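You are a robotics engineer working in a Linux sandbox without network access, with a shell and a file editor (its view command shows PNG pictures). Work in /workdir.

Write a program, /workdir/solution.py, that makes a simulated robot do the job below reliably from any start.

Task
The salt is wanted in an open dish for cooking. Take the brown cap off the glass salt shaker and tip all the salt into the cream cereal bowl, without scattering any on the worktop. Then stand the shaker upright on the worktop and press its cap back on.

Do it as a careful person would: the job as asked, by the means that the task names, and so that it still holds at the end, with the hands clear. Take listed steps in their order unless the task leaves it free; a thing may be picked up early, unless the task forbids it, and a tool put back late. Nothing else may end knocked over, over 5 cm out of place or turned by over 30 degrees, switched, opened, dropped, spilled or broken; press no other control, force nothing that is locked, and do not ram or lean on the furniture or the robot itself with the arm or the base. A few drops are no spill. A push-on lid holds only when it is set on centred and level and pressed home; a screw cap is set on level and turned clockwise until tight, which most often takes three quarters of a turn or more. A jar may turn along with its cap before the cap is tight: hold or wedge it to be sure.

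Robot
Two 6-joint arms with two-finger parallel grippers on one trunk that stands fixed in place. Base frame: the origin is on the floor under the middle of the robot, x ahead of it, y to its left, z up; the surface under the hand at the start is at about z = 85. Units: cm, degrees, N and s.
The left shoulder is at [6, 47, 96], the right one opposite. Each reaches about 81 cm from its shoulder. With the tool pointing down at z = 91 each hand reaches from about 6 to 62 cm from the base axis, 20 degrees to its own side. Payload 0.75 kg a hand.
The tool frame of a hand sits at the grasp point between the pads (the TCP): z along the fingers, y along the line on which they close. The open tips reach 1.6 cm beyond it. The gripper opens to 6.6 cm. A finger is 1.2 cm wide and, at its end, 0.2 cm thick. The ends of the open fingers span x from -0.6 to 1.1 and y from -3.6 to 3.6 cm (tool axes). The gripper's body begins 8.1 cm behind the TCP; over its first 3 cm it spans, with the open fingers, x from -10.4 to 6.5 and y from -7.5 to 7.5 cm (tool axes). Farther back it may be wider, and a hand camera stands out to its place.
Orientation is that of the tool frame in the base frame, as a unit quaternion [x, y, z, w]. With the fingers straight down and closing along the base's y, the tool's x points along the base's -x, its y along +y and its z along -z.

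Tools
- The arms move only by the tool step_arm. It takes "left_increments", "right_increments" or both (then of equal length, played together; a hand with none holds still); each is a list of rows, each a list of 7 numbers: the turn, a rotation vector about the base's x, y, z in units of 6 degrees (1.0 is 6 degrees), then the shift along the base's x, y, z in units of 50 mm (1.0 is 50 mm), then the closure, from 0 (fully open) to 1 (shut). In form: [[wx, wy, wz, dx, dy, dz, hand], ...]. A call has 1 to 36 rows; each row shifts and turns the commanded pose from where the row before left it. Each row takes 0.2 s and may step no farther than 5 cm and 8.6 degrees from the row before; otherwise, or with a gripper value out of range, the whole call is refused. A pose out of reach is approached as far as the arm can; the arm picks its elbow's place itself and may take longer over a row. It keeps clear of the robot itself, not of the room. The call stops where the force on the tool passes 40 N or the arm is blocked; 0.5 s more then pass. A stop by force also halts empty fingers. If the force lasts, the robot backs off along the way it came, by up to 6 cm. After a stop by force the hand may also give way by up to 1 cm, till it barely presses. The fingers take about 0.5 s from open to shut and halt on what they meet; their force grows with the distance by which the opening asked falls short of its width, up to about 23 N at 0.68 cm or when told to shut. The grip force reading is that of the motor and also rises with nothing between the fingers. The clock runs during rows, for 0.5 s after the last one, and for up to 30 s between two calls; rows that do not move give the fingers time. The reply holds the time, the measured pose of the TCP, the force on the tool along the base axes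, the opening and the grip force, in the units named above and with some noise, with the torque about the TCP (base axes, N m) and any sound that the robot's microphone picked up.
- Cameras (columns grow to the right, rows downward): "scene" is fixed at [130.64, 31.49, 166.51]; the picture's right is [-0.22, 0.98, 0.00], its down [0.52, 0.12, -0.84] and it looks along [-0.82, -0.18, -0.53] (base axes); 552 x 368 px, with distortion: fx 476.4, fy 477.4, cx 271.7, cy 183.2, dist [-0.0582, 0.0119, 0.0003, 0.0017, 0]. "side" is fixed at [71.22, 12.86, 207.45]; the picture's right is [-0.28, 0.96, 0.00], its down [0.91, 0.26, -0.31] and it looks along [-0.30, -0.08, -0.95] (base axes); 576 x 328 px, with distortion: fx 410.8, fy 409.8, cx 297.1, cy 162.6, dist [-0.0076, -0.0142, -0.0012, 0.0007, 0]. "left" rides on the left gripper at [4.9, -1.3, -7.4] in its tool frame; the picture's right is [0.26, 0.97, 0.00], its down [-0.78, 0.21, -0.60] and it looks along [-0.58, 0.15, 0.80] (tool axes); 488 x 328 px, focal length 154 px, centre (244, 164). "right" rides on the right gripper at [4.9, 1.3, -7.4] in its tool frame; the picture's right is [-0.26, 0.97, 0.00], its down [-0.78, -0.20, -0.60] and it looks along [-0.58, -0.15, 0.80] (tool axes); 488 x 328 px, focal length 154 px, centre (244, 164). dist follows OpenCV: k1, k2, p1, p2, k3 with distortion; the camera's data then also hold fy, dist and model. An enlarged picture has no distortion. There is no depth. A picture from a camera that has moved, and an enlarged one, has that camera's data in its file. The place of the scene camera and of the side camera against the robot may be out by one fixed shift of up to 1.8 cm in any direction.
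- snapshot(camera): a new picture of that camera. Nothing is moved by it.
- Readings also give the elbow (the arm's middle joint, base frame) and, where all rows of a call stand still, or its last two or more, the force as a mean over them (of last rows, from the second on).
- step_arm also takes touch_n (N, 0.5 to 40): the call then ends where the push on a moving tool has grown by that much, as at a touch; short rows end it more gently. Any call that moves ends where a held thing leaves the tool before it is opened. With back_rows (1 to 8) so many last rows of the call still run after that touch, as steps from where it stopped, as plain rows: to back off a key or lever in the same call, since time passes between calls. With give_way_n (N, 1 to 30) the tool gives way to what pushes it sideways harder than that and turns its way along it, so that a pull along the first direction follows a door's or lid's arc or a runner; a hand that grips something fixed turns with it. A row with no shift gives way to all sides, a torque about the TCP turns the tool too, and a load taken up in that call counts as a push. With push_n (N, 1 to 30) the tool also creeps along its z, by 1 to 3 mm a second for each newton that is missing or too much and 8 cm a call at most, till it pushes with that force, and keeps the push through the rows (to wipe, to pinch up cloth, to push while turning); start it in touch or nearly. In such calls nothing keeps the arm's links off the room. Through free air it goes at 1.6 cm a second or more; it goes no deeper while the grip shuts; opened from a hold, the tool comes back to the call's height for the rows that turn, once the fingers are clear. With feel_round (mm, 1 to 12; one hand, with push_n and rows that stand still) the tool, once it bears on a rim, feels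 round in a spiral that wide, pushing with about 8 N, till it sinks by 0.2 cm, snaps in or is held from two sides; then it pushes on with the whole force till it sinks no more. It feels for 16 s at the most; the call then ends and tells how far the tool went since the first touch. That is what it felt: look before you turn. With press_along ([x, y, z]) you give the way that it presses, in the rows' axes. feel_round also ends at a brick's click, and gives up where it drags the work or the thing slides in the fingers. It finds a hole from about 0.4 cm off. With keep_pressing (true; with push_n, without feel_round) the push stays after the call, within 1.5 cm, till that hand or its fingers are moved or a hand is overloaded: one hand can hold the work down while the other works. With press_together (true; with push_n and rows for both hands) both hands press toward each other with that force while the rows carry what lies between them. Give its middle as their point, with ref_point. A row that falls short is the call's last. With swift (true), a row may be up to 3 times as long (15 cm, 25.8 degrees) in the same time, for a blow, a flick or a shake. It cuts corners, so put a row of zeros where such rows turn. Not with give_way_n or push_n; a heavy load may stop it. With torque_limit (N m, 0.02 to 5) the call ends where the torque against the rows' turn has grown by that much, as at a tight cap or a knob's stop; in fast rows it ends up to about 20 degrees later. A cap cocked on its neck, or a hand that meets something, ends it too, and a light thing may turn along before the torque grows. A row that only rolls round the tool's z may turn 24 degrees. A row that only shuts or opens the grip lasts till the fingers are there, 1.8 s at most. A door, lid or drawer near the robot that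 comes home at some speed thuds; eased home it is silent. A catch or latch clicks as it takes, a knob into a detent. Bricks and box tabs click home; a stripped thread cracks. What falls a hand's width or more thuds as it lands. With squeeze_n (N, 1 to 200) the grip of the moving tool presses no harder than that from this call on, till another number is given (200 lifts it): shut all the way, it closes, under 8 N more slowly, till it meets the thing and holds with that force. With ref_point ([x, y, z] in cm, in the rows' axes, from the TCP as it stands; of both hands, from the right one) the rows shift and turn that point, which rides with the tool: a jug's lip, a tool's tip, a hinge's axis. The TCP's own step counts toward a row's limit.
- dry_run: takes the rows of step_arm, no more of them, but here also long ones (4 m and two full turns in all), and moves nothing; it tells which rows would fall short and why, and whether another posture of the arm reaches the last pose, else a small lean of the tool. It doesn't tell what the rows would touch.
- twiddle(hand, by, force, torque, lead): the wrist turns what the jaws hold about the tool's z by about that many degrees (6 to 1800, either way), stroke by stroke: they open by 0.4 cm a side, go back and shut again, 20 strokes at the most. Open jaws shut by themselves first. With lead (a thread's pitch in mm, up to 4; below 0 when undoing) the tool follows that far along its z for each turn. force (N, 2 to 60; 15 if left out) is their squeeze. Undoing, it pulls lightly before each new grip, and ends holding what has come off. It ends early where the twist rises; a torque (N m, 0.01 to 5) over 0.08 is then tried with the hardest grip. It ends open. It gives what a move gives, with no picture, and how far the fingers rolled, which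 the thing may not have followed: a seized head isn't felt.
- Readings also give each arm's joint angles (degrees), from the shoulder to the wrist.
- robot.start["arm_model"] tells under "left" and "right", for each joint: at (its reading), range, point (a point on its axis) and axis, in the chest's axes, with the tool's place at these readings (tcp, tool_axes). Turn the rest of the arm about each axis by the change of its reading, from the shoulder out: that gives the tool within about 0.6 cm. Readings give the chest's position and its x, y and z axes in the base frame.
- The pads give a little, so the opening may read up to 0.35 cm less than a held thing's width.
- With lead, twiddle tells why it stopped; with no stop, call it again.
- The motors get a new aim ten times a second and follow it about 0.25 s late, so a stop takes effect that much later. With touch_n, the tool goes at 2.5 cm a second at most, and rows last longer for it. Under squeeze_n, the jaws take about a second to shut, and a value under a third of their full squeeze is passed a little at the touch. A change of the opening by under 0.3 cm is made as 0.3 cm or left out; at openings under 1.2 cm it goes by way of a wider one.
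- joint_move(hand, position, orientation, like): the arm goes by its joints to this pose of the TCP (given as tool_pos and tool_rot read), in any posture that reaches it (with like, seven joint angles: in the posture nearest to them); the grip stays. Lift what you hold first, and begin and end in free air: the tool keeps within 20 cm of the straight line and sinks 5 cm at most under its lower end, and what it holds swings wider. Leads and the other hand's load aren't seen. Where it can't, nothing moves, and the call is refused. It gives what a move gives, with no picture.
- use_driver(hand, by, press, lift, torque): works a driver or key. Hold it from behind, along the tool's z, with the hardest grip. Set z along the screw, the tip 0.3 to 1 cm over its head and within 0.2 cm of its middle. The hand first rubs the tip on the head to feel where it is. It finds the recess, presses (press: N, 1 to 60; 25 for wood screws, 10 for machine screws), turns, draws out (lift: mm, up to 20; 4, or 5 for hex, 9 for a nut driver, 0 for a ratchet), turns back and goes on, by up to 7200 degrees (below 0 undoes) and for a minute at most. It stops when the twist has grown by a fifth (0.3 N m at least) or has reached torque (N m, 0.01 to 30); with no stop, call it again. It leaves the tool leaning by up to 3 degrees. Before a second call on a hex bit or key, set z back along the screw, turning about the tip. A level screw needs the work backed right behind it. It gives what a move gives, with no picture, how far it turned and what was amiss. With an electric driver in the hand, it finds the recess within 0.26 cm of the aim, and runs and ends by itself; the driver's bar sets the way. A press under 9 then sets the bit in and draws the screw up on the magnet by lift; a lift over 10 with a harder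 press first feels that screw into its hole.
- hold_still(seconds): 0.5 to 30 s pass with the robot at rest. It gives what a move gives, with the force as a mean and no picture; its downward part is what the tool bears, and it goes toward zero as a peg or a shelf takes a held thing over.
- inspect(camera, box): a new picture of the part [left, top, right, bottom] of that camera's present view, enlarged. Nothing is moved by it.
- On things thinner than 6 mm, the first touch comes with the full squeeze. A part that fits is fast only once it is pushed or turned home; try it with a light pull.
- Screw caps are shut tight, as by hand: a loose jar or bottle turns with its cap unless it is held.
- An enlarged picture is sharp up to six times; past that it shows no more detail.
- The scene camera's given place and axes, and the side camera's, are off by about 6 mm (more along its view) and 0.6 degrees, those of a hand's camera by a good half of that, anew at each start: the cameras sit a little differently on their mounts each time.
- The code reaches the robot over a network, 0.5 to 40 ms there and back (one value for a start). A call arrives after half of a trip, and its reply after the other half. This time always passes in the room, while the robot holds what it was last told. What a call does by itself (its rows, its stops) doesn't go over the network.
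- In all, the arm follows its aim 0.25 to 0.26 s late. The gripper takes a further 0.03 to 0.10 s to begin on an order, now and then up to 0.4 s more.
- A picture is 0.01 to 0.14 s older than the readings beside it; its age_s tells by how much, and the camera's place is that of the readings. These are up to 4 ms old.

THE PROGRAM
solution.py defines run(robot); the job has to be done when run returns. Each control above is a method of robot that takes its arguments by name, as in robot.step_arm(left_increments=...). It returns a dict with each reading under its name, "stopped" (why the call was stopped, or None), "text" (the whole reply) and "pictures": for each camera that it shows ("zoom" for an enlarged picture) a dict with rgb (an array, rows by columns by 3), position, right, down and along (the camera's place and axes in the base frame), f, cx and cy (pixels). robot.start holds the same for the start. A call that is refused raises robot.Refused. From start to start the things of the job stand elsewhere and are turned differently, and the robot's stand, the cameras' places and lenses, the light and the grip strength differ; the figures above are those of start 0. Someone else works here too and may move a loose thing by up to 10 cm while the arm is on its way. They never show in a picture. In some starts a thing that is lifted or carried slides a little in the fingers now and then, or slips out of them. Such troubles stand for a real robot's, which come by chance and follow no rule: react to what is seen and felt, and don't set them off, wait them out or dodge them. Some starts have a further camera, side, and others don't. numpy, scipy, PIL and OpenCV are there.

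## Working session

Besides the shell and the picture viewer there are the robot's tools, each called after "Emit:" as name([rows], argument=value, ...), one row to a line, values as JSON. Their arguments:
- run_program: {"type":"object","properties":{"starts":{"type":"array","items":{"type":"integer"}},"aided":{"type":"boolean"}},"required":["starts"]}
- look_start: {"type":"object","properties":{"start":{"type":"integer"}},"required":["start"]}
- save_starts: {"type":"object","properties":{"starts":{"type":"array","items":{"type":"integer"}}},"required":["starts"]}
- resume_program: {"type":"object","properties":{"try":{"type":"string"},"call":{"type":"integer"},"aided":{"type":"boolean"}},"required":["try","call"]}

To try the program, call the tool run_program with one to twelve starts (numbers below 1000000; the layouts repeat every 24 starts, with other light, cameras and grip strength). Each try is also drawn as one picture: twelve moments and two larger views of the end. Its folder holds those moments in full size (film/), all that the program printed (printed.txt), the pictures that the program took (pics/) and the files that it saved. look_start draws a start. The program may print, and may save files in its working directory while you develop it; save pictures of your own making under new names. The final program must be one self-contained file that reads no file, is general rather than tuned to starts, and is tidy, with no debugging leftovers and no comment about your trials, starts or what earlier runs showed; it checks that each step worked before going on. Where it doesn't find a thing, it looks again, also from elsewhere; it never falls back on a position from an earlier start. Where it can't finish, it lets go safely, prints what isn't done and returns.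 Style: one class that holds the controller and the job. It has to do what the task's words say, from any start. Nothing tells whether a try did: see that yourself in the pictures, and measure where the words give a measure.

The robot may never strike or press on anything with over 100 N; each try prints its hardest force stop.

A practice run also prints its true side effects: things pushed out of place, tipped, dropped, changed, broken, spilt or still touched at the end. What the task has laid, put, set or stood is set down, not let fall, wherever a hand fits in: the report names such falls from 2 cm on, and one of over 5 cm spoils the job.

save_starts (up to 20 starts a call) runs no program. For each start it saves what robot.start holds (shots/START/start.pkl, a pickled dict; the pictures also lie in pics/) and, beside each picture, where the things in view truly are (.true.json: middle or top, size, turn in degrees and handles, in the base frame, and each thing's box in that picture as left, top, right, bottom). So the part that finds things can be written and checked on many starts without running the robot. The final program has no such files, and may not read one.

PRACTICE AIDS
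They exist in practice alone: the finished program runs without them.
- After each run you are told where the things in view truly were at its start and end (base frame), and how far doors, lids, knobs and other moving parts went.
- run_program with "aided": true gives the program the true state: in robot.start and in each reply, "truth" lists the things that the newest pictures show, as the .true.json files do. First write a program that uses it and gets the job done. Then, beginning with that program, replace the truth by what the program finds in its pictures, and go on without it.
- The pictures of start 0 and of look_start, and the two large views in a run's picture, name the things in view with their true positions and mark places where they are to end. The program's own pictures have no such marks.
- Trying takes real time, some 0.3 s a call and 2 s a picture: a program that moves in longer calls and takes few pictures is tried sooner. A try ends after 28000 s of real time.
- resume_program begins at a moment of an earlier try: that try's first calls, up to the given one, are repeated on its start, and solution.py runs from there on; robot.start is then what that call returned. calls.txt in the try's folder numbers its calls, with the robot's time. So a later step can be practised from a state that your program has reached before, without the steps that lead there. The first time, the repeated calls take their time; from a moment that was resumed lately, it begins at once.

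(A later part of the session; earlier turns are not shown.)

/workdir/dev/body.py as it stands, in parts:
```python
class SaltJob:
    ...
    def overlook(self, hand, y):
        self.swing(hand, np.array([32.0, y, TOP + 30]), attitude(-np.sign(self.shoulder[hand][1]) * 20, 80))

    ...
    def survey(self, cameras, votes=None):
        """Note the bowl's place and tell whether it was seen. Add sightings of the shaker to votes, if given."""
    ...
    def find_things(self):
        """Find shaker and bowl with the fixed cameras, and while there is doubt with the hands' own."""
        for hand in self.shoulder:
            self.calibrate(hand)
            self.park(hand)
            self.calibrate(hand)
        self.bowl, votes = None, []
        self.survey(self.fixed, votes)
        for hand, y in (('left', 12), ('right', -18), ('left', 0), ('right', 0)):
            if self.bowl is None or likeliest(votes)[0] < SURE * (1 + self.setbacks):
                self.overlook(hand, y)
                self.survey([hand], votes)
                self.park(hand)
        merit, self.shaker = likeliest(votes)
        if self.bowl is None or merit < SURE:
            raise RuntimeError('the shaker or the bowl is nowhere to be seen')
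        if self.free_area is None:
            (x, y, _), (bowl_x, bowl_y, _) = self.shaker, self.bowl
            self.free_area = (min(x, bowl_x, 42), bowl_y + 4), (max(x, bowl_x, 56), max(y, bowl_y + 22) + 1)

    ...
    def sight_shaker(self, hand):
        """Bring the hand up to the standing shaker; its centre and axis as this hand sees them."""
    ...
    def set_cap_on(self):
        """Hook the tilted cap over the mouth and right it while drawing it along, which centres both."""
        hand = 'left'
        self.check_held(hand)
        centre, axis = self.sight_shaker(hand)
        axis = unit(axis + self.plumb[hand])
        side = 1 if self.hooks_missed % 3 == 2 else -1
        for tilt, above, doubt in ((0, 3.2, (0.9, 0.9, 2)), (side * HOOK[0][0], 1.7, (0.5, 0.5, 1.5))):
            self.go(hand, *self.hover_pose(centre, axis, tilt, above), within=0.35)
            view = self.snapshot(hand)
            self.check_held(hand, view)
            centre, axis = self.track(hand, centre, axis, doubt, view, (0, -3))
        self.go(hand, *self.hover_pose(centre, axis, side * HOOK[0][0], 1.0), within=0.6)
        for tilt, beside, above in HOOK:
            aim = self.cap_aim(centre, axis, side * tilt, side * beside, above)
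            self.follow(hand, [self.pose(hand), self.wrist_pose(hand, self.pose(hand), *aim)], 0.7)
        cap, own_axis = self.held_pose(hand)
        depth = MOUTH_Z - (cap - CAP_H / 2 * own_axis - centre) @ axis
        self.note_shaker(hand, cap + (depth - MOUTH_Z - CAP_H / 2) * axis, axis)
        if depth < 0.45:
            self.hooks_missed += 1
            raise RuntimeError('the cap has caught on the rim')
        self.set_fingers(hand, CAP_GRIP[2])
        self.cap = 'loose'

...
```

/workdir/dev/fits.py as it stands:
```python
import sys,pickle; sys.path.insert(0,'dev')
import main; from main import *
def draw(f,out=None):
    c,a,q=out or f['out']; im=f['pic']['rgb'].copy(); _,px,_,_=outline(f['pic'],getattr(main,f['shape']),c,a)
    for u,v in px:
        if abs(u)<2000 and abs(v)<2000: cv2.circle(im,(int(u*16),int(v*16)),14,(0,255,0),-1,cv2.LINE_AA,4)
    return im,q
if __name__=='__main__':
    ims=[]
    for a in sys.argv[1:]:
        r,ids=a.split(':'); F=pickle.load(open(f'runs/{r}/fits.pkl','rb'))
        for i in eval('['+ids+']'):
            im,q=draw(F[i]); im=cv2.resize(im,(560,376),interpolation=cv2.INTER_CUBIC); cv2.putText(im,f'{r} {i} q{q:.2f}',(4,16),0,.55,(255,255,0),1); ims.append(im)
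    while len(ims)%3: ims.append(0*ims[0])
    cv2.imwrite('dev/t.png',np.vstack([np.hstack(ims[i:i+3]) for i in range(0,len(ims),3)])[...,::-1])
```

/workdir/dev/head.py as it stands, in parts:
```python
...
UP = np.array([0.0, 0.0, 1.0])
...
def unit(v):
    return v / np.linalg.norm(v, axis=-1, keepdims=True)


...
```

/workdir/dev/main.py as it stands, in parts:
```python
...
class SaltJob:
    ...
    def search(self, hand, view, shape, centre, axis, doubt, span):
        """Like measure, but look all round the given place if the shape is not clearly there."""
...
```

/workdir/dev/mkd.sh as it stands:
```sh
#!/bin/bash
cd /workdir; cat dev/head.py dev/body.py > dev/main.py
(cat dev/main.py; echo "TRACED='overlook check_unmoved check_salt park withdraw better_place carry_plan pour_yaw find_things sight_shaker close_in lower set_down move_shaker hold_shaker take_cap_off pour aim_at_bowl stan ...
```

```bash
cd /workdir; sed -n 249,285p runs/039_start1073/log.txt | cut -c1-200; python3 dev/fits.py 039_start1073:60,61,62,63,65,66,75,87,89
```

```text
 176.2     #181 step l n=1 [46.99  8.64 99.14] q [  26.   32.   76.   63.   70. -102.] F [-14.   6.   0.] w 3.51
 176.9     #183 FIT88 cap_shape [47.15  8.51 98.05] [-2.7 -1.5] d [ 0.01 -0.02  0.09] q 0.61 | salt[47.6, 10.4, 90.2]/0 cere[51.1, -15.8, 88.4]/0 lid[47.3, 8.8, 98.7]/1
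 176.9     #184 FIT89 open_shape [47.7   9.98 95.31] [-3.1 -0.7] d [0.37 1.23 1.65] q 0.65 | salt[47.6, 10.4, 90.2]/0 cere[51.1, -15.8, 88.4]/0 lid[47.3, 8.8, 98.7]/1
 176.9     #185 step l n=8 [46.11 10.43 98.82] q [  24.   32.   76.   62.   76. -131.] F [ 6. -4. -5.] w 3.51
 179.4     #187 FIT90 cap_shape [46.59 10.12 97.81] [-22.7   6.5] d [ 0.    0.01 -0.06] q 0.58 | salt[47.6, 10.4, 90.2]/0 cere[51.1, -15.8, 88.4]/0 lid[46.8, 10.5, 98.4]/23
 179.4     #188 FIT91 open_shape [47.5  10.07 95.44] [-3.  -1.6] d [-0.2   0.09  0.13] q 0.71 | salt[47.6, 10.4, 90.2]/0 cere[51.1, -15.8, 88.4]/0 lid[46.7, 10.5, 98.4]/23
 179.4     #189 step l n=1 [45.94 10.8  98.47] q [  24.   32.   77.   62.   75. -134.] F [20. -9. -2.] w 3.51
 180.3     #190 step l n=2 [45.58 10.75 97.9 ] q [  24.   32.   77.   60.   75. -134.] F [ 8. -2. -5.] w 3.51
 181.2     #191 step l n=1 [45.63 10.73 97.84] q [  24.   32.   77.   60.   74. -133.] F [-1.  1. -6.] w 3.51
 181.9     #192 step l n=2 [46.33 10.38 97.67] q [  25.   32.   77.   60.   72. -132.] F [10. -3. -4.] w 3.51
 182.8     #193 step l n=10 [47.11 10.12 97.46] q [  25.   31.   77.   59.   69. -120.] F [15. -5. -3.] w 3.51
 185.3     #194 step l n=8 [47.65  9.86 97.49] q [  25.   31.   77.   60.   67. -110.] F [ 3. -0. -4.] w 3.51
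 187.4     #195 step l n=6 [48.04  9.6  96.88] q [  26.   31.   78.   58.   64. -102.] F [ 3. -0. -4.] w 3.51
 189.1     #196 step l n=5 [48.08  9.57 96.89] q [  26.   31.   78.   58.   64. -102.] F [ 7. -3. -4.] w 5.02
 190.8  > press_cap_home
 190.8     #198 FIT92 capped_shape [48.3   9.67 95.52] [-2.8 -2.5] d [0.03 0.05 0.06] q 0.69 | salt[48.4, 10.0, 90.2]/0 cere[51.1, -15.8, 88.4]/0 lid[48.4, 10.0, 96.2]/0
 190.8   > close_in left (12.2, 25.0, 5.0) [48.3   9.67 95.52] [-0.05 -0.04  1.  ] ()
 190.8      #199 step l n=5 [48.08  9.56 96.95] q [  26.   31.   78.   58.   64. -102.] F [ 7. -3. -4.] w 5.02
 192.4      #200 step l n=4 [48.33 10.15 96.84] q [  23.   35.   77.   67.   71. -108.] F [-17.   6.   1.] w 5.02
 193.7      #202 FIT93 capped_shape [48.2   9.61 95.53] [-2.8 -1.6] d [-0.1  -0.06  0.02] q 0.73 | salt[48.4, 10.0, 90.2]/0 cere[51.1, -15.8, 88.4]/0 lid[48.4, 10.0, 96.2]/0
 193.7      #203 step l n=1 [48.22  9.99 96.77] q [  23.   36.   76.   67.   72. -108.] F [-18.   7.  -0.] w 5.02
 194.5      #205 FIT94 capped_shape [48.18  9.64 95.53] [-3. -2.] d [-0.02  0.03 -0.01] q 0.68 | salt[48.4, 10.0, 90.2]/0 cere[51.1, -15.8, 88.4]/0 lid[48.4, 10.0, 96.2]/0
 194.5      #206 step l n=5 [48.25  9.88 96.8 ] q [  23.   36.   76.   67.   72. -108.] F [-5.  4.  2.] w 3.51
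 196.3     #207 step l n=2 [48.19  9.85 96.78] q [  23.   36.   76.   68.   72. -109.] F [ 4. -2.  8.] w 3.51
 197.2     #208 step l n=2 [48.22  9.85 96.73] q [  23.   36.   76.   68.   72. -109.] F [ 6. -3. 10.] w 3.51
 198.1     #209 step l n=2 [48.26  9.83 96.66] q [  23.   36.   76.   67.   71. -108.] F [-15.   8.   7.] w 3.51 heard: snap
 199.0     #210 step l n=2 [48.26  9.83 96.65] q [  24.   36.   75.   66.   71. -107.] F [-2.  2. -6.] w 3.51
 199.9     #211 step l n=5 [48.27  9.82 96.7 ] q [  24.   36.   75.   66.   71. -107.] F [-0.  0. -4.] w 6.01
 201.6     #213 FIT95 capped_shape [48.32  9.52 95.41] [-3.1 -1.5] d [ 0.14 -0.12 -0.11] q 0.75 | salt[48.5, 9.9, 90.2]/0 cere[51.1, -15.8, 88.4]/0 lid[48.5, 9.9, 96.0]/0
 201.6  > let_go left
 201.6   > withdraw left
 201.6      #214 step l n=5 [48.29  9.77 96.76] q [  24.   36.   75.   66.   71. -107.] F [ 0.  0. -4.] w 6.01
 203.2      #215 step l n=8 [ 50.75  18.59 105.35] q [ 13.  30.  68.  62.  86. -99.] F [ 1. -2. -8.] w 6.01
 205.3   > park left
 205.3      #216 step l n=31 [ 28.24  44.03 119.07] q [  9. -19.  84.  -2. 117.   5.] F [10. -2. 10.] w 6.01
 212.1      #217 step l n=2 [ 27.64  44.07 117.  ] q [  8. -22.  91.  -0. 112.   8.] F [10. -3. 11.] w 6.01
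 213.0  > let_go right
```

View /workdir/dev/t.png

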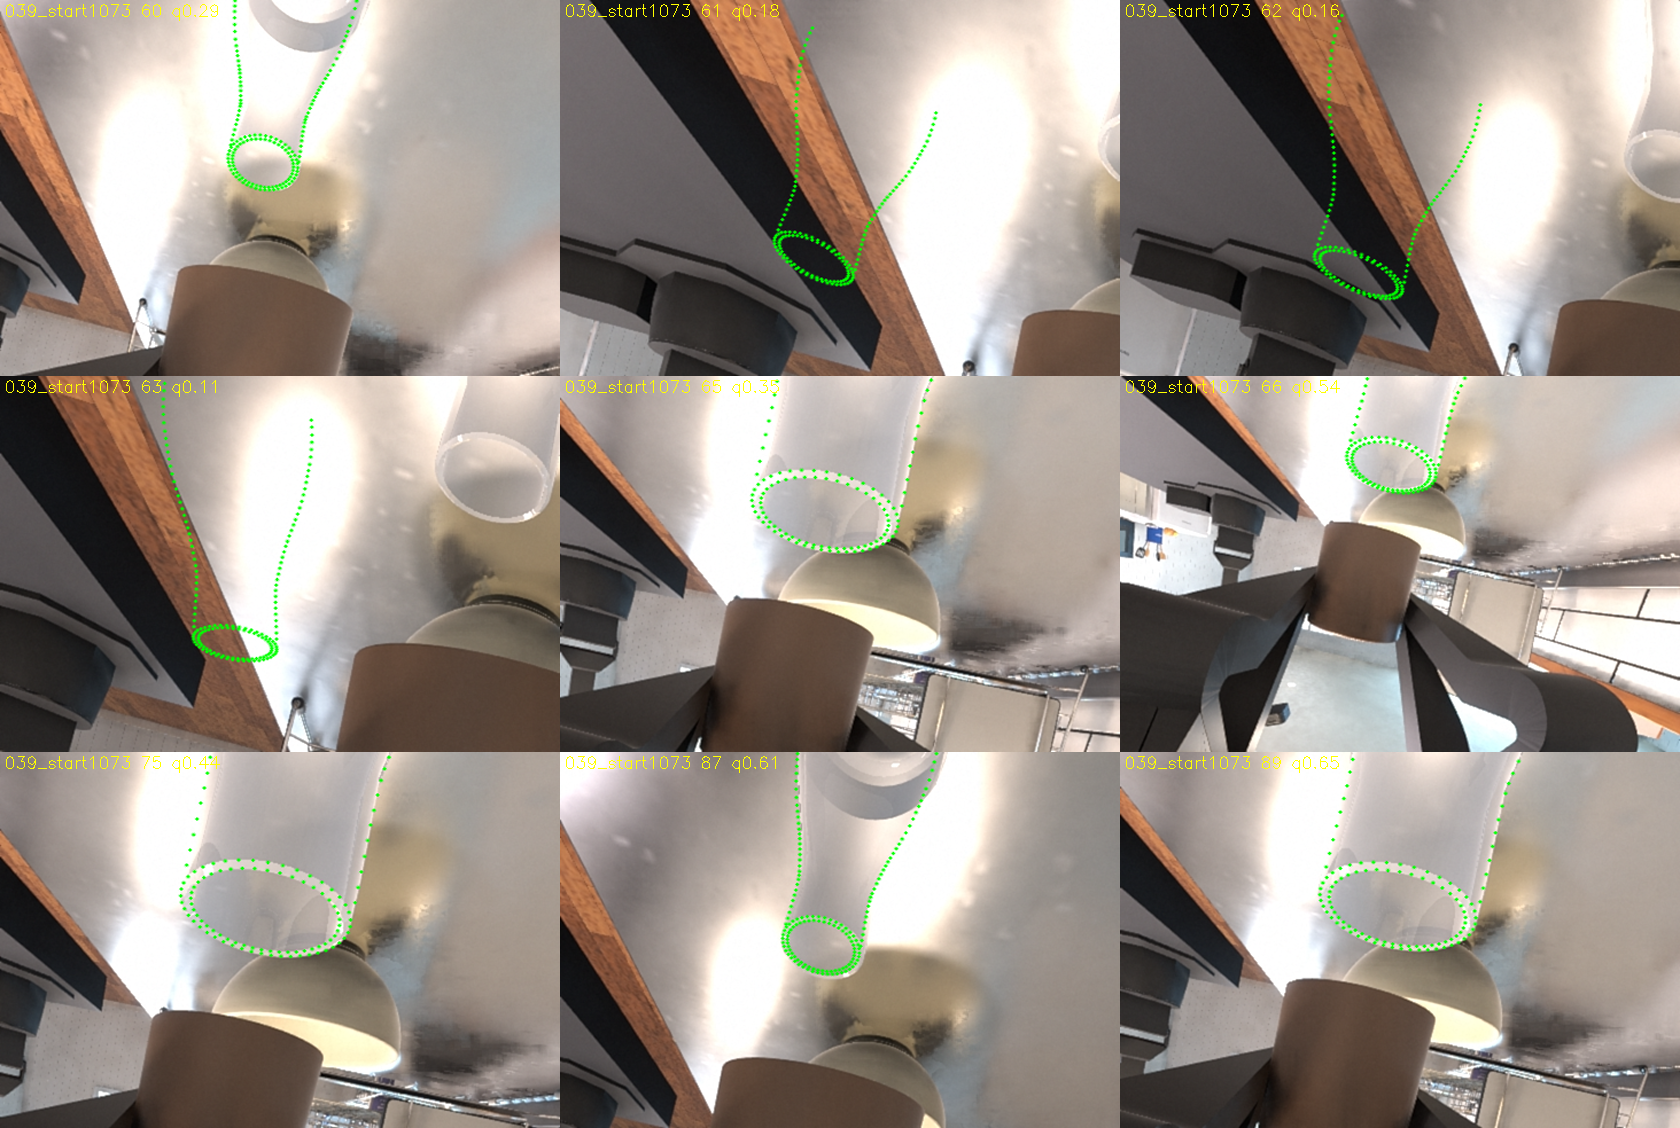

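```bash
cd /workdir; cat > dev/zs.py <<'E'
import glob,re,numpy as np
num=lambda s:np.array([float(x) for x in re.findall(r'-?\d+\.?\d*',s)])
rows=[]
for d in sorted(glob.glob('runs/02[6-9]_*')+glob.glob('runs/03*')):
    try: L=open(d+'/log.txt').read().split('\n')
    except Exception: continue
    for i,l in enumerate(L):
        if '> set_cap_on' in l:
            j=next((k for k in range(i,len(L)) if '> sight_shaker' in L[k]),None)
            e=next((k for k in range(i,len(L)) if '= sight_shaker' in L[k] or '! sight_shaker' in L[k]),None)
            if j is None or e is None or '!' in L[e]: continue
            f=next(x for x in L[j:] if 'FIT' in x); m=re.findall(r'\[([^\]]*)\]',f); exp=num(m[0])-num(m[2])
            got=num(re.findall(r'\[([^\]]*)\]',L[e])[0])
            T=[x for x in L[e:e+40] if 'FIT' in x and 'open_shape' in x and float(re.search(r'q (\d\.\d+)',x)[1])>0.5]
            if not T: continue
            t=num(re.findall(r'\[([^\]]*)\]',T[0])[0])
            rows.append((d[5:],got[2]-exp[2],t[2]-exp[2],t[2]-got[2],np.linalg.norm(t-got)))
A=np.array([r[1:] for r in rows]); print(len(A))
for n,k in (('sight-exp',0),('track-exp',1),('track-sight',2),('dist',3)): print(n,np.percentile(A[:,k],[0,2,10,50,90,98,100]).round(2))
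for r in sorted(rows,key=lambda r:-abs(r[1]))[:8]: print(r[0],np.round(r[1:],2))
E
python3 dev/zs.py
```

```text
110
sight-exp [-1.97 -1.73 -1.55 -0.48  0.17  0.67  0.8 ]
track-exp [-1.68 -1.15 -0.67 -0.22  0.    1.21  3.12]
track-sight [-1.2  -0.79 -0.36  0.3   1.28  1.65  2.36]
dist [0.08 0.14 0.24 0.73 1.69 2.66 3.27]
028_start16 [-1.97 -0.56  1.41  1.43]
032_start40 [-1.96 -0.33  1.63  1.69]
039_start1073 [-1.74 -0.09  1.65  2.09]
026_start8 [-1.7  -1.19  0.51  0.54]
033_start19 [-1.7  -0.26  1.44  1.88]
032_start46 [-1.69 -0.88  0.81  1.6 ]
031_start17 [-1.68 -0.97  0.71  1.34]
029_start37 [-1.68 -0.57  1.11  1.47]
```

```bash
cd /workdir; python3 - <<'E'
def sub(path, old, new):
    s=open(path).read()
    assert s.count(old)==1,(path,old,s.count(old))
    open(path,'w').write(s.replace(old,new))
H,B='dev/head.py','dev/body.py'
sub(B,"""        centre, axis = self.sight_shaker(hand)
        axis = unit(axis + self.plumb[hand])
""","""        lowest = (self.shaker + self.offset[hand])[2] - 0.6  # from afar, clear glass may seem lower than it is
        centre, axis = self.sight_shaker(hand)
        centre, axis = centre + max(lowest - centre[2], 0) * UP, unit(axis + self.plumb[hand])
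""")
sub(B,"""        for hand, y in (('left', 12), ('right', -18), ('left', 0), ('right', 0)):
""","""        for hand, y in (('left', 0), ('right', 0), ('right', -18), ('left', 12)):
""")
sub(B,"""                self.overlook(hand, y)
                self.survey([hand], votes)
""","""                self.overlook(hand, y + 4 * (self.setbacks % 3))
                self.survey([hand], votes)
""")
E
dev/mkd.sh
```

```text
(no output)
```

Emit:
run_program(starts=[1038,1047,1077,1010,1039,1043,1073,55], aided=true)

```text
start 1038: the program ran to its end; ended at 187 s after 205 calls; force stops 0; side effects: none; picture: runs/040_start1038/film.png
truly, at the start (base frame, cm): salt shaker middle [43.8, -2.7, 90.2], turned 124.0 degrees; cereal bowl middle [34.5, -16.3, 88.4], turned 94.0 degrees; middle worktop top [55.0, -11.0, 85.0], turned -90.0 degrees; right ring button middle [34.0, 44.0, 85.7], slid to -0.0 (shut 0.0, open 0.2); lid middle [43.8, -2.7, 96.0], turned 124.0 degrees; right minus key middle [34.0, 39.8, 85.7], slid to -0.0 (shut 0.0, open 0.2); right plus key middle [34.0, 35.6, 85.7], slid to -0.0 (shut 0.0, open 0.2); left plus key middle [34.0, 67.6, 85.7], slid to -0.0 (shut 0.0, open 0.2); left minus key middle [34.0, 71.8, 85.7], slid to -0.0 (shut 0.0, open 0.2); left ring button middle [34.0, 76.0, 85.7], slid to -0.0 (shut 0.0, open 0.2); lid middle [33.0, 88.4, 106.8], turned -18.0 degrees
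truly, at the end (base frame, cm): salt shaker middle [41.5, 5.3, 90.2], turned 127.0 degrees; cereal bowl middle [34.5, -16.3, 88.4], turned 94.0 degrees; middle worktop top [55.0, -11.0, 85.0], turned -90.0 degrees; right minus key middle [34.0, 39.8, 85.7], slid to -0.0 (shut 0.0, open 0.2); right plus key middle [34.0, 35.6, 85.7], slid to -0.0 (shut 0.0, open 0.2); left plus key middle [34.0, 67.6, 85.7], slid to -0.0 (shut 0.0, open 0.2); lid middle [41.5, 5.3, 96.0], turned 135.0 degrees; left minus key middle [34.0, 71.8, 85.7], slid to -0.0 (shut 0.0, open 0.2)
truly, parts that move: right ring button slides from 0 (shut) to 2 (open) mm: -0 at the start, -0 to -0 on the way, -0 at the end; right minus key slides from 0 (shut) to 2 (open) mm: -0 at the start, -0 to -0 on the way, -0 at the end; right plus key slides from 0 (shut) to 2 (open) mm: -0 at the start, -0 to -0 on the way, -0 at the end; left plus key slides from 0 (shut) to 2 (open) mm: -0 at the start, -0 to -0 on the way, -0 at the end; left minus key slides from 0 (shut) to 2 (open) mm: -0 at the start, -0 to -0 on the way, -0 at the end; left ring button slides from 0 (shut) to 2 (open) mm: -0 at the start, -0 to -0 on the way, -0 at the end; grill control flap turns from 0 (shut) to 42 (open) degrees: -0 at the start, -0 to -0 on the way, -0 at the end; cutlery drawer slides from 0 (shut) to 400 (open) mm: 0 at the start, 0 to 0 on the way, 0 at the end

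start 1047: the program ran to its end; ended at 168 s after 164 calls; force stops 0; side effects: none; picture: runs/040_start1047/film.png
truly, at the start (base frame, cm): salt shaker middle [44.0, -1.3, 90.2], turned 150.0 degrees; cereal bowl middle [64.1, -26.4, 88.4], turned -48.0 degrees; middle worktop top [60.0, -11.0, 85.0], turned -90.0 degrees; lid middle [44.0, -1.3, 96.0], turned 150.0 degrees; right ring button middle [39.0, 44.0, 85.7], slid to -0.0 (shut 0.0, open 0.2); right minus key middle [39.0, 39.8, 85.7], slid to -0.0 (shut 0.0, open 0.2); right plus key middle [39.0, 35.6, 85.7], slid to -0.0 (shut 0.0, open 0.2); left plus key middle [39.0, 67.6, 85.7], slid to -0.0 (shut 0.0, open 0.2); left minus key middle [39.0, 71.8, 85.7], slid to -0.0 (shut 0.0, open 0.2); left ring button middle [39.0, 76.0, 85.7], slid to -0.0 (shut 0.0, open 0.2)
truly, at the end (base frame, cm): salt shaker middle [46.7, -2.4, 90.2], turned 154.0 degrees; cereal bowl middle [64.1, -26.4, 88.4], turned -48.0 degrees; middle worktop top [60.0, -11.0, 85.0], turned -90.0 degrees; right ring button middle [39.0, 44.0, 85.7], slid to -0.0 (shut 0.0, open 0.2); right minus key middle [39.0, 39.8, 85.7], slid to -0.0 (shut 0.0, open 0.2); right plus key middle [39.0, 35.6, 85.7], slid to -0.0 (shut 0.0, open 0.2); lid middle [46.7, -2.4, 96.0], turned 154.0 degrees
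truly, parts that move: right ring button slides from 0 (shut) to 2 (open) mm: -0 at the start, -0 to -0 on the way, -0 at the end; right minus key slides from 0 (shut) to 2 (open) mm: -0 at the start, -0 to -0 on the way, -0 at the end; right plus key slides from 0 (shut) to 2 (open) mm: -0 at the start, -0 to -0 on the way, -0 at the end; left plus key slides from 0 (shut) to 2 (open) mm: -0 at the start, -0 to -0 on the way, -0 at the end; left minus key slides from 0 (shut) to 2 (open) mm: -0 at the start, -0 to -0 on the way, -0 at the end; left ring button slides from 0 (shut) to 2 (open) mm: -0 at the start, -0 to -0 on the way, -0 at the end; cutlery drawer slides from 0 (shut) to 400 (open) mm: 0 at the start, 0 to 0 on the way, 0 at the end; grill control flap turns from 0 (shut) to 42 (open) degrees: -0 at the start, -0 to -0 on the way, -0 at the end
Setback: stopped in row 7 (right hand): the held thing left the tool; the commanded pose is now the measured one

start 1077: the program ran to its end; ended at 140 s after 141 calls; force stops 0; side effects: none; picture: runs/040_start1077/film.png
truly, at the start (base frame, cm): salt shaker middle [33.6, 12.3, 90.2], turned -164.0 degrees; cereal bowl middle [59.3, -13.9, 88.4], turned 167.0 degrees; middle worktop top [60.0, -1.0, 85.0], turned -90.0 degrees; lid middle [33.6, 12.3, 96.0], turned -164.0 degrees
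truly, at the end (base frame, cm): salt shaker middle [34.9, 11.8, 90.2], turned -166.0 degrees; cereal bowl middle [59.3, -13.9, 88.4], turned 167.0 degrees; middle worktop top [60.0, -1.0, 85.0], turned -90.0 degrees; right plus key middle [39.0, 45.6, 85.7], slid to -0.0 (shut 0.0, open 0.2); right ring button middle [39.0, 54.0, 85.7], slid to -0.0 (shut 0.0, open 0.2); lid middle [34.9, 11.8, 96.0], turned -163.0 degrees
truly, parts that move: right plus key slides from 0 (shut) to 2 (open) mm: -0 at the start, -0 to -0 on the way, -0 at the end; right minus key slides from 0 (shut) to 2 (open) mm: -0 at the start, -0 to -0 on the way, -0 at the end; right ring button slides from 0 (shut) to 2 (open) mm: -0 at the start, -0 to -0 on the way, -0 at the end; hob power button slides from 0 (shut) to 2 (open) mm: -0 at the start, -0 to -0 on the way, -0 at the end; cutlery drawer slides from 0 (shut) to 400 (open) mm: 0 at the start, 0 to 0 on the way, 0 at the end; grill control flap turns from 0 (shut) to 42 (open) degrees: -0 at the start, -0 to -0 on the way, -0 at the end

start 1010: the program ran to its end; ended at 188 s after 209 calls; force stops 0; side effects: none; picture: runs/040_start1010/film.png
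truly, at the start (base frame, cm): salt shaker middle [46.0, 15.9, 90.2], turned -16.0 degrees; cereal bowl middle [40.7, -16.2, 88.4], turned -29.0 degrees; middle worktop top [60.0, -1.0, 85.0], turned -90.0 degrees; lid middle [46.0, 15.9, 96.0], turned -16.0 degrees
truly, at the end (base frame, cm): salt shaker middle [46.0, 11.1, 90.2], turned -16.0 degrees; cereal bowl middle [40.7, -16.2, 88.4], turned -29.0 degrees; middle worktop top [60.0, -1.0, 85.0], turned -90.0 degrees; right minus key middle [39.0, 49.8, 85.7], slid to -0.0 (shut 0.0, open 0.2); lid middle [46.0, 11.1, 96.0], turned -10.0 degrees
truly, parts that move: right plus key slides from 0 (shut) to 2 (open) mm: -0 at the start, -0 to -0 on the way, -0 at the end; right minus key slides from 0 (shut) to 2 (open) mm: -0 at the start, -0 to -0 on the way, -0 at the end; right ring button slides from 0 (shut) to 2 (open) mm: -0 at the start, -0 to -0 on the way, -0 at the end; grill control flap turns from 0 (shut) to 42 (open) degrees: -0 at the start, -0 to -0 on the way, -0 at the end; cutlery drawer slides from 0 (shut) to 400 (open) mm: 0 at the start, 0 to 0 on the way, 0 at the end

start 1039: the program ran to its end; ended at 213 s after 224 calls; force stops 0; side effects: none; picture: runs/040_start1039/film.png
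truly, at the start (base frame, cm): salt shaker middle [52.0, -6.1, 90.2], turned 115.0 degrees; cereal bowl middle [37.9, -10.0, 88.4], turned -95.0 degrees; middle worktop top [60.0, -11.0, 85.0], turned -90.0 degrees; right ring button middle [39.0, 44.0, 85.7], slid to -0.0 (shut 0.0, open 0.2); right minus key middle [39.0, 39.8, 85.7], slid to -0.0 (shut 0.0, open 0.2); lid middle [52.0, -6.1, 96.0], turned 115.0 degrees; right plus key middle [39.0, 35.6, 85.7], slid to -0.0 (shut 0.0, open 0.2); left plus key middle [39.0, 67.6, 85.7], slid to -0.0 (shut 0.0, open 0.2); left minus key middle [39.0, 71.8, 85.7], slid to -0.0 (shut 0.0, open 0.2); left ring button middle [39.0, 76.0, 85.7], slid to -0.0 (shut 0.0, open 0.2)
truly, at the end (base frame, cm): salt shaker middle [38.8, 5.3, 90.2], turned 125.0 degrees; cereal bowl middle [37.9, -10.0, 88.4], turned -95.0 degrees; middle worktop top [60.0, -11.0, 85.0], turned -90.0 degrees; right ring button middle [39.0, 44.0, 85.7], slid to -0.0 (shut 0.0, open 0.2); right minus key middle [39.0, 39.8, 85.7], slid to -0.0 (shut 0.0, open 0.2); right plus key middle [39.0, 35.6, 85.7], slid to -0.0 (shut 0.0, open 0.2); lid middle [38.8, 5.3, 96.0], turned 122.0 degrees
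truly, parts that move: right ring button slides from 0 (shut) to 2 (open) mm: -0 at the start, -0 to -0 on the way, -0 at the end; right minus key slides from 0 (shut) to 2 (open) mm: -0 at the start, -0 to -0 on the way, -0 at the end; right plus key slides from 0 (shut) to 2 (open) mm: -0 at the start, -0 to -0 on the way, -0 at the end; left plus key slides from 0 (shut) to 2 (open) mm: -0 at the start, -0 to -0 on the way, -0 at the end; left minus key slides from 0 (shut) to 2 (open) mm: -0 at the start, -0 to -0 on the way, -0 at the end; left ring button slides from 0 (shut) to 2 (open) mm: -0 at the start, -0 to -0 on the way, -0 at the end; cutlery drawer slides from 0 (shut) to 400 (open) mm: 0 at the start, 0 to 0 on the way, 0 at the end; grill control flap turns from 0 (shut) to 42 (open) degrees: -0 at the start, -0 to -0 on the way, -0 at the end
Setback: stopped in row 5 (right hand): the held thing left the tool; the commanded pose is now the measured one

start 1043: the program ran to its end; ended at 137 s after 156 calls; force stops 0; side effects: none; picture: runs/040_start1043/film.png
truly, at the start (base frame, cm): salt shaker middle [47.0, -3.9, 90.2], turned 89.0 degrees; cereal bowl middle [42.1, -27.2, 88.4], turned -69.0 degrees; middle worktop top [65.0, -16.0, 85.0], turned -90.0 degrees; lid middle [47.0, -3.9, 96.0], turned 89.0 degrees; right ring button middle [44.0, 39.0, 85.7], slid to -0.0 (shut 0.0, open 0.2); right minus key middle [44.0, 34.8, 85.7], slid to -0.0 (shut 0.0, open 0.2); left plus key middle [44.0, 62.6, 85.7], slid to -0.0 (shut 0.0, open 0.2); right plus key middle [44.0, 30.6, 85.7], slid to -0.0 (shut 0.0, open 0.2); lid middle [40.7, 83.4, 106.8], turned -18.0 degrees; left minus key middle [44.0,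 66.8, 85.7], slid to -0.0 (shut 0.0, open 0.2); left ring button middle [44.0, 71.0, 85.7], slid to -0.0 (shut 0.0, open 0.2); soy sauce bottle middle [40.7, 83.4, 96.2], turned -18.0 degrees
truly, at the end (base frame, cm): salt shaker middle [48.0, -3.8, 90.2], turned 98.0 degrees; cereal bowl middle [42.1, -27.2, 88.4], turned -69.0 degrees; middle worktop top [65.0, -16.0, 85.0], turned -90.0 degrees; right ring button middle [44.0, 39.0, 85.7], slid to -0.0 (shut 0.0, open 0.2); right minus key middle [44.0, 34.8, 85.7], slid to -0.0 (shut 0.0, open 0.2); right plus key middle [44.0, 30.6, 85.7], slid to -0.0 (shut 0.0, open 0.2); lid middle [48.0, -3.8, 96.0], turned 95.0 degrees; left plus key middle [44.0, 62.6, 85.7], slid to -0.0 (shut 0.0, open 0.2); left minus key middle [44.0, 66.8, 85.7], slid to -0.0 (shut 0.0, open 0.2); lid middle [40.7, 83.4, 106.8], turned -18.0 degrees; left ring button middle [44.0, 71.0, 85.7], slid to -0.0 (shut 0.0, open 0.2)
truly, parts that move: right ring button slides from 0 (shut) to 2 (open) mm: -0 at the start, -0 to -0 on the way, -0 at the end; right minus key slides from 0 (shut) to 2 (open) mm: -0 at the start, -0 to -0 on the way, -0 at the end; left plus key slides from 0 (shut) to 2 (open) mm: -0 at the start, -0 to -0 on the way, -0 at the end; right plus key slides from 0 (shut) to 2 (open) mm: -0 at the start, -0 to -0 on the way, -0 at the end; left minus key slides from 0 (shut) to 2 (open) mm: -0 at the start, -0 to -0 on the way, -0 at the end; left ring button slides from 0 (shut) to 2 (open) mm: -0 at the start, -0 to -0 on the way, -0 at the end; cutlery drawer slides from 0 (shut) to 400 (open) mm: 0 at the start, 0 to 0 on the way, 0 at the end; grill control flap turns from 0 (shut) to 42 (open) degrees: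 -0 at the start, -0 to -0 on the way, -0 at the end

start 1073: the program ran to its end; ended at 190 s after 200 calls; force stops 0; side effects: none; picture: runs/040_start1073/film.png
truly, at the start (base frame, cm): salt shaker middle [47.0, 10.3, 90.2], turned 4.0 degrees; cereal bowl middle [51.1, -15.8, 88.4], turned -35.0 degrees; middle worktop top [60.0, -1.0, 85.0], turned -90.0 degrees; lid middle [47.0, 10.3, 96.0], turned 4.0 degrees
truly, at the end (base frame, cm): salt shaker middle [48.7, 10.5, 90.2], turned 2.0 degrees; cereal bowl middle [51.1, -15.8, 88.4], turned -35.0 degrees; middle worktop top [60.0, -1.0, 85.0], turned -90.0 degrees; right plus key middle [39.0, 45.6, 85.7], slid to -0.0 (shut 0.0, open 0.2); right minus key middle [39.0, 49.8, 85.7], slid to -0.0 (shut 0.0, open 0.2); right ring button middle [39.0, 54.0, 85.7], slid to -0.0 (shut 0.0, open 0.2); lid middle [48.7, 10.5, 96.0], turned 5.0 degrees
truly, parts that move: right plus key slides from 0 (shut) to 2 (open) mm: -0 at the start, -0 to -0 on the way, -0 at the end; right minus key slides from 0 (shut) to 2 (open) mm: -0 at the start, -0 to -0 on the way, -0 at the end; right ring button slides from 0 (shut) to 2 (open) mm: -0 at the start, -0 to -0 on the way, -0 at the end; cutlery drawer slides from 0 (shut) to 400 (open) mm: 0 at the start, 0 to 0 on the way, 0 at the end; grill control flap turns from 0 (shut) to 42 (open) degrees: -0 at the start, -0 to -0 on the way, -0 at the end
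Setback: stopped in row 7 (right hand): the held thing left the tool; the commanded pose is now the measured one

start 55: the program ran to its end; ended at 176 s after 194 calls; force stops 0; side effects: none; picture: runs/040_start55/film.png
truly, at the start (base frame, cm): salt shaker middle [52.0, -6.1, 90.2], turned 115.0 degrees; cereal bowl middle [37.9, -10.0, 88.4], turned -95.0 degrees; middle worktop top [60.0, -11.0, 85.0], turned -90.0 degrees; right ring button middle [39.0, 44.0, 85.7], slid to -0.0 (shut 0.0, open 0.2); right minus key middle [39.0, 39.8, 85.7], slid to -0.0 (shut 0.0, open 0.2); lid middle [52.0, -6.1, 96.0], turned 115.0 degrees; right plus key middle [39.0, 35.6, 85.7], slid to -0.0 (shut 0.0, open 0.2); left plus key middle [39.0, 67.6, 85.7], slid to -0.0 (shut 0.0, open 0.2); left minus key middle [39.0, 71.8, 85.7], slid to -0.0 (shut 0.0, open 0.2)
truly, at the end (base frame, cm): salt shaker middle [39.5, 11.0, 90.2], turned 116.0 degrees; cereal bowl middle [37.9, -10.0, 88.4], turned -95.0 degrees; middle worktop top [60.0, -11.0, 85.0], turned -90.0 degrees; right ring button middle [39.0, 44.0, 85.7], slid to -0.0 (shut 0.0, open 0.2); right plus key middle [39.0, 35.6, 85.7], slid to -0.0 (shut 0.0, open 0.2); lid middle [39.5, 11.0, 96.0], turned 125.0 degrees; left plus key middle [39.0, 67.6, 85.7], slid to -0.0 (shut 0.0, open 0.2); left minus key middle [39.0, 71.8, 85.7], slid to -0.0 (shut 0.0, open 0.2)
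truly, parts that move: right ring button slides from 0 (shut) to 2 (open) mm: -0 at the start, -0 to -0 on the way, -0 at the end; right minus key slides from 0 (shut) to 2 (open) mm: -0 at the start, -0 to -0 on the way, -0 at the end; right plus key slides from 0 (shut) to 2 (open) mm: -0 at the start, -0 to -0 on the way, -0 at the end; left plus key slides from 0 (shut) to 2 (open) mm: -0 at the start, -0 to -0 on the way, -0 at the end; left minus key slides from 0 (shut) to 2 (open) mm: -0 at the start, -0 to -0 on the way, -0 at the end; cutlery drawer slides from 0 (shut) to 400 (open) mm: 0 at the start, 0 to 0 on the way, 0 at the end; grill control flap turns from 0 (shut) to 42 (open) degrees: -0 at the start, -0 to -0 on the way, -0 at the end
```

```bash
cd /workdir; for s in 1047 1039 1073; do echo "== $s"; grep -n -B4 -A14 "left the tool" runs/040_start$s/log.txt | cut -c1-210 | head -24; done; grep -l "left the tool" runs/*/printed.txt | wc -l;  grep -H "left the tool" runs/*/printed.txt | cut -c1-90
```

```text
== 1047
55-  39.1      #48 step l n=6 [ 46.98   9.8  104.06] q [ 24.  28.  76.  68.  73. -98.] F [ 20. -10.  -0.] w 3.51
56-  41.0      #49 step l n=1 [ 46.81   9.95 103.52] q [ 24.  28.  77.  68.  73. -99.] F [4. 0. 6.] w 3.51
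57-  41.8     #51 FIT14 open_shape [45.34 -2.86 95.71] [ 4.8 -2.8] d [ 0.26 -0.2  -0.05] q 0.82 | salt[44.5, -1.5, 90.2]/1 cere[64.1, -26.4, 88.4]/0 lid[46.3, 9.2, 101.4]/6
58-  41.8  > pour
59:  41.8     #52 step r n=7 [ 44.73  -2.79 101.38] q [  56.   19.  105. -133.   31.  147.] F [1. 2. 1.] w 0.0 stopped in row 7 (right hand): the held thing left the tool; the commanded pose is now the measured
60:  44.5   ! pour RuntimeError('stopped in row 7 (right hand): the held thing left the tool; the commanded pose is now the measured one')
61-  44.5  > recover
62-  44.5   > keep_cap_aside
63-  44.5      #53 step l n=1 [ 46.95   9.84 103.7 ] q [ 24.  28.  76.  68.  73. -99.] F [-15.   7.  -3.] w 3.51
64-  45.2   > let_go right
65-  45.2    > withdraw right
66-  45.2       #54 step r n=5 [ 44.73  -2.8  101.38] q [  56.   19.  105. -133.   31.  147.] F [1. 0. 0.] w 6.03
67-  47.2       #55 step r n=7 [ 37.05  -7.85 106.94] q [  63.    0.  121. -121.   34.  137.] F [ 8. 13. -2.] w 6.03
68-  49.1    > park right
69-  49.1       #56 step r n=35 [ 25.31 -25.93 118.86] q [ 48.  -9.  75.  -1. 114.  49.] F [ -0.   0. -11.] w 6.03
70-  56.6       #57 step r n=1 [ 24.88 -26.11 118.13] q [ 48. -10.  78.  -0. 113.  48.] F [ 8. 11. 13.] w 6.03
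71-  57.4  > sight_shaker right
72-  57.4     #58 step r n=26 [ 38.41  -8.1  102.62] q [ 53.   3. 106. -20.  25.  26.] F [2. 1. 6.] w 6.03
73-  63.1     #59 step r n=1 [ 38.68  -7.83 103.83] q [ 54.   3. 105. -23.  25.  29.] F [ 1. -2. -8.] w 6.03
74-  63.9     #61 FIT15 open_shape [45.39 -2.08 96.4 ] [ 2.6 -4.4] d [0.59 0.58 0.66] q 0.82 | salt[45.2, -2.3, 90.2]/0 cere[64.1, -26.4, 88.4]/0 lid[46.7, 9.1, 101.8]/7
== 1039
124-  91.7      #108 SCAN rim_shape 0.66 [ 37.3 -10.2] 0.41 [58.3 32.2] 0.40 [48.9 25.2] | salt[38.7, 12.1, 99.5]/0 cere[37.9, -10.0, 88.4]/0 lid[45.1, 20.5, 101.3]/4
125-  91.7      #109 SCAN rim_shape 0.82 [ 33.8 -11.6] 0.42 [24.  -0.7] 0.35 [27.2 20.3] | salt[38.7, 12.1, 99.5]/0 cere[37.9, -10.0, 88.4]/0 lid[45.1, 20.5, 101.3]/4
126-  91.7    > pour_yaw [ 38.45 -10.4   91.95]
127-  91.7     = pour_yaw 0.0
128:  91.7      #110 step r n=24 [ 36.52   0.72 103.63] q [ 75.  24.  94. -94.  58. 116.] F [-0. -3.  0.] w 0.0 stopped in row 5 (right hand): the held thing left the tool; the commanded pose is now the measure
129:  94.5    ! aim_at_bowl RuntimeError('stopped in row 5 (right hand): the held thing left the tool; the commanded pose is now the measured one')
130:  94.5   ! pour RuntimeError('stopped in row 5 (right hand): the held thing left the tool; the commanded pose is now the measured one')
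131-  94.5  > recover
132-  94.5   > keep_cap_aside
133-  94.5      #111 step l n=1 [ 45.14  20.11 101.82] q [  14.   36.   66.   60.  106. -112.] F [12. -1.  2.] w 3.59
134-  95.3   > let_go right
135-  95.3    > withdraw right
136-  95.3       #112 step r n=5 [ 36.52   0.72 103.65] q [ 75.  24.  94. -94.  58. 116.] F [ 0. -3. -1.] w 6.05
137-  97.2       #113 step r n=6 [ 27.84  -1.21 105.2 ] q [ 86.  16. 101. -89.  68. 116.] F [ 3. 18. -4.] w 6.05
138-  99.0    > park right
139-  99.0       #114 step r n=26 [ 25.32 -25.68 119.23] q [ 48.  -8.  73.  -1. 116.  50.] F [ 0.  2. -7.] w 6.05
140- 104.7       #115 step r n=1 [ 25.   -26.32 118.12] q [ 47. -10.  78.   0. 113.  48.] F [ 8. 10. 12.] w 6.05
141- 105.4  > sight_shaker right
142- 105.4     #116 step r n=19 [ 31.88   6.8  102.23] q [ 73.  24.  77. -41.  45.  58.] F [ -5. -17.  -2.] w 6.05
143- 109.8     #117 step r n=1 [ 32.35   7.35 104.04] q [ 73.  24.  74. -41.  46.  57.] F [ -5. -19.  -4.] w 6.05
144- 110.6     #119 FIT28 open_shape [38.4  11.96 97.02] [-2.3 -5.8] d [-0.55  0.3   0.87] q 0.14 | salt[37.9, 6.0, 90.2]/0 cere[37.9, -10.0, 88.4]/0 lid[44.9, 20.2, 100.9]/4
== 1073
96-  56.9   > keep_cap_aside
97-  56.9      #68 step l n=6 [ 49.54  20.7  102.3 ] q [  10.   29.   77.   66.   86. -107.] F [-18.   3.  -2.] w 3.51
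98-  58.7     #70 FIT44 open_shape [48.89  8.9  96.4 ] [-0.6 -0.6] d [ 0.02 -0.07 -0.08] q 0.78 | salt[47.2, 10.3, 90.2]/0 cere[51.1, -15.8, 88.4]/0 lid[49.7, 20.8, 101.8]/5
99-  58.7  > pour
100:  58.7     #71 step r n=7 [ 48.96   8.97 101.83] q [ 59.  39.  68. -98.  23. 104.] F [0. 1. 0.] w 0.0 stopped in row 7 (right hand): the held thing left the tool; the commanded pose is now the measured one
101:  61.3   ! pour RuntimeError('stopped in row 7 (right hand): the held thing left the tool; the commanded pose is now the measured one')
102-  61.3  > recover
103-  61.3   > keep_cap_aside
104-  61.3      #72 step l n=1 [ 49.4   20.48 102.28] q [  11.   29.   77.   65.   86. -107.] F [-15.   3.  -1.] w 3.51
105-  62.0   > let_go right
106-  62.0    > withdraw right
107-  62.0       #73 step r n=5 [ 48.95   8.99 101.87] q [ 59.  39.  68. -98.  23. 104.] F [ 1.  1. -0.] w 6.03
108-  63.9       #74 step r n=6 [ 41.36   3.75 106.8 ] q [  64.   20.   91. -104.   28.  112.] F [ 9. 14. -4.] w 6.03
109-  65.8    > park right
110-  65.8       #75 step r n=30 [ 25.53 -25.86 120.03] q [ 49.  -8.  71.  -2. 116.  49.] F [-1.  2. -8.] w 6.03
111-  72.3       #76 step r n=2 [ 24.67 -26.12 118.02] q [ 48. -10.  78.   0. 113.  48.] F [ 8. 11. 12.] w 6.03
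112-  73.2  > sight_shaker right
113-  73.2     #77 step r n=23 [ 42.44   3.03 101.98] q [ 57.  24.  76. -16.  33.  21.] F [ -8. -15.  -3.] w 6.03
114-  78.3     #78 step r n=2 [ 43.07   3.6  104.2 ] q [ 57.  24.  73. -17.  34.  22.] F [-10. -17.  -4.] w 6.03
115-  79.2     #80 FIT45 open_shape [48.76  9.78 95.24] [2.4 1.6] d [ 0.04  0.84 -1.24] q 0.80 | salt[48.0, 10.8, 90.2]/0 cere[51.1, -15.8, 88.4]/0 lid[49.6, 20.5, 101.6]/5
13
runs/025_start6/printed.txt:EXC RuntimeError: stopped in row 6 (right hand): the held thin
runs/026_start10/printed.txt:Setback: stopped in row 7 (right hand): the held thing left t
runs/026_start5/printed.txt:Setback: stopped in row 7 (right hand): the held thing left th
runs/027_start22/printed.txt:Setback: stopped in row 7 (right hand): the held thing left t
runs/029_start30/printed.txt:Setback: stopped in row 7 (right hand): the held thing left t
runs/031_start0/printed.txt:Setback: stopped in row 1 (right hand): the held thing left th
runs/031_start8/printed.txt:Setback: stopped in row 6 (right hand): the held thing left th
runs/032_start45/printed.txt:Setback: stopped in row 7 (right hand): the held thing left t
runs/032_start48/printed.txt:Setback: stopped in row 7 (right hand): the held thing left t
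runs/032_start48/printed.txt:Setback: stopped in row 7 (right hand): the held thing left t
runs/039_start1073/printed.txt:Setback: stopped in row 7 (right hand): the held thing left
runs/040_start1039/printed.txt:Setback: stopped in row 5 (right hand): the held thing left
runs/040_start1047/printed.txt:Setback: stopped in row 7 (right hand): the held thing left
runs/040_start1073/printed.txt:Setback: stopped in row 7 (right hand): the held thing left
```

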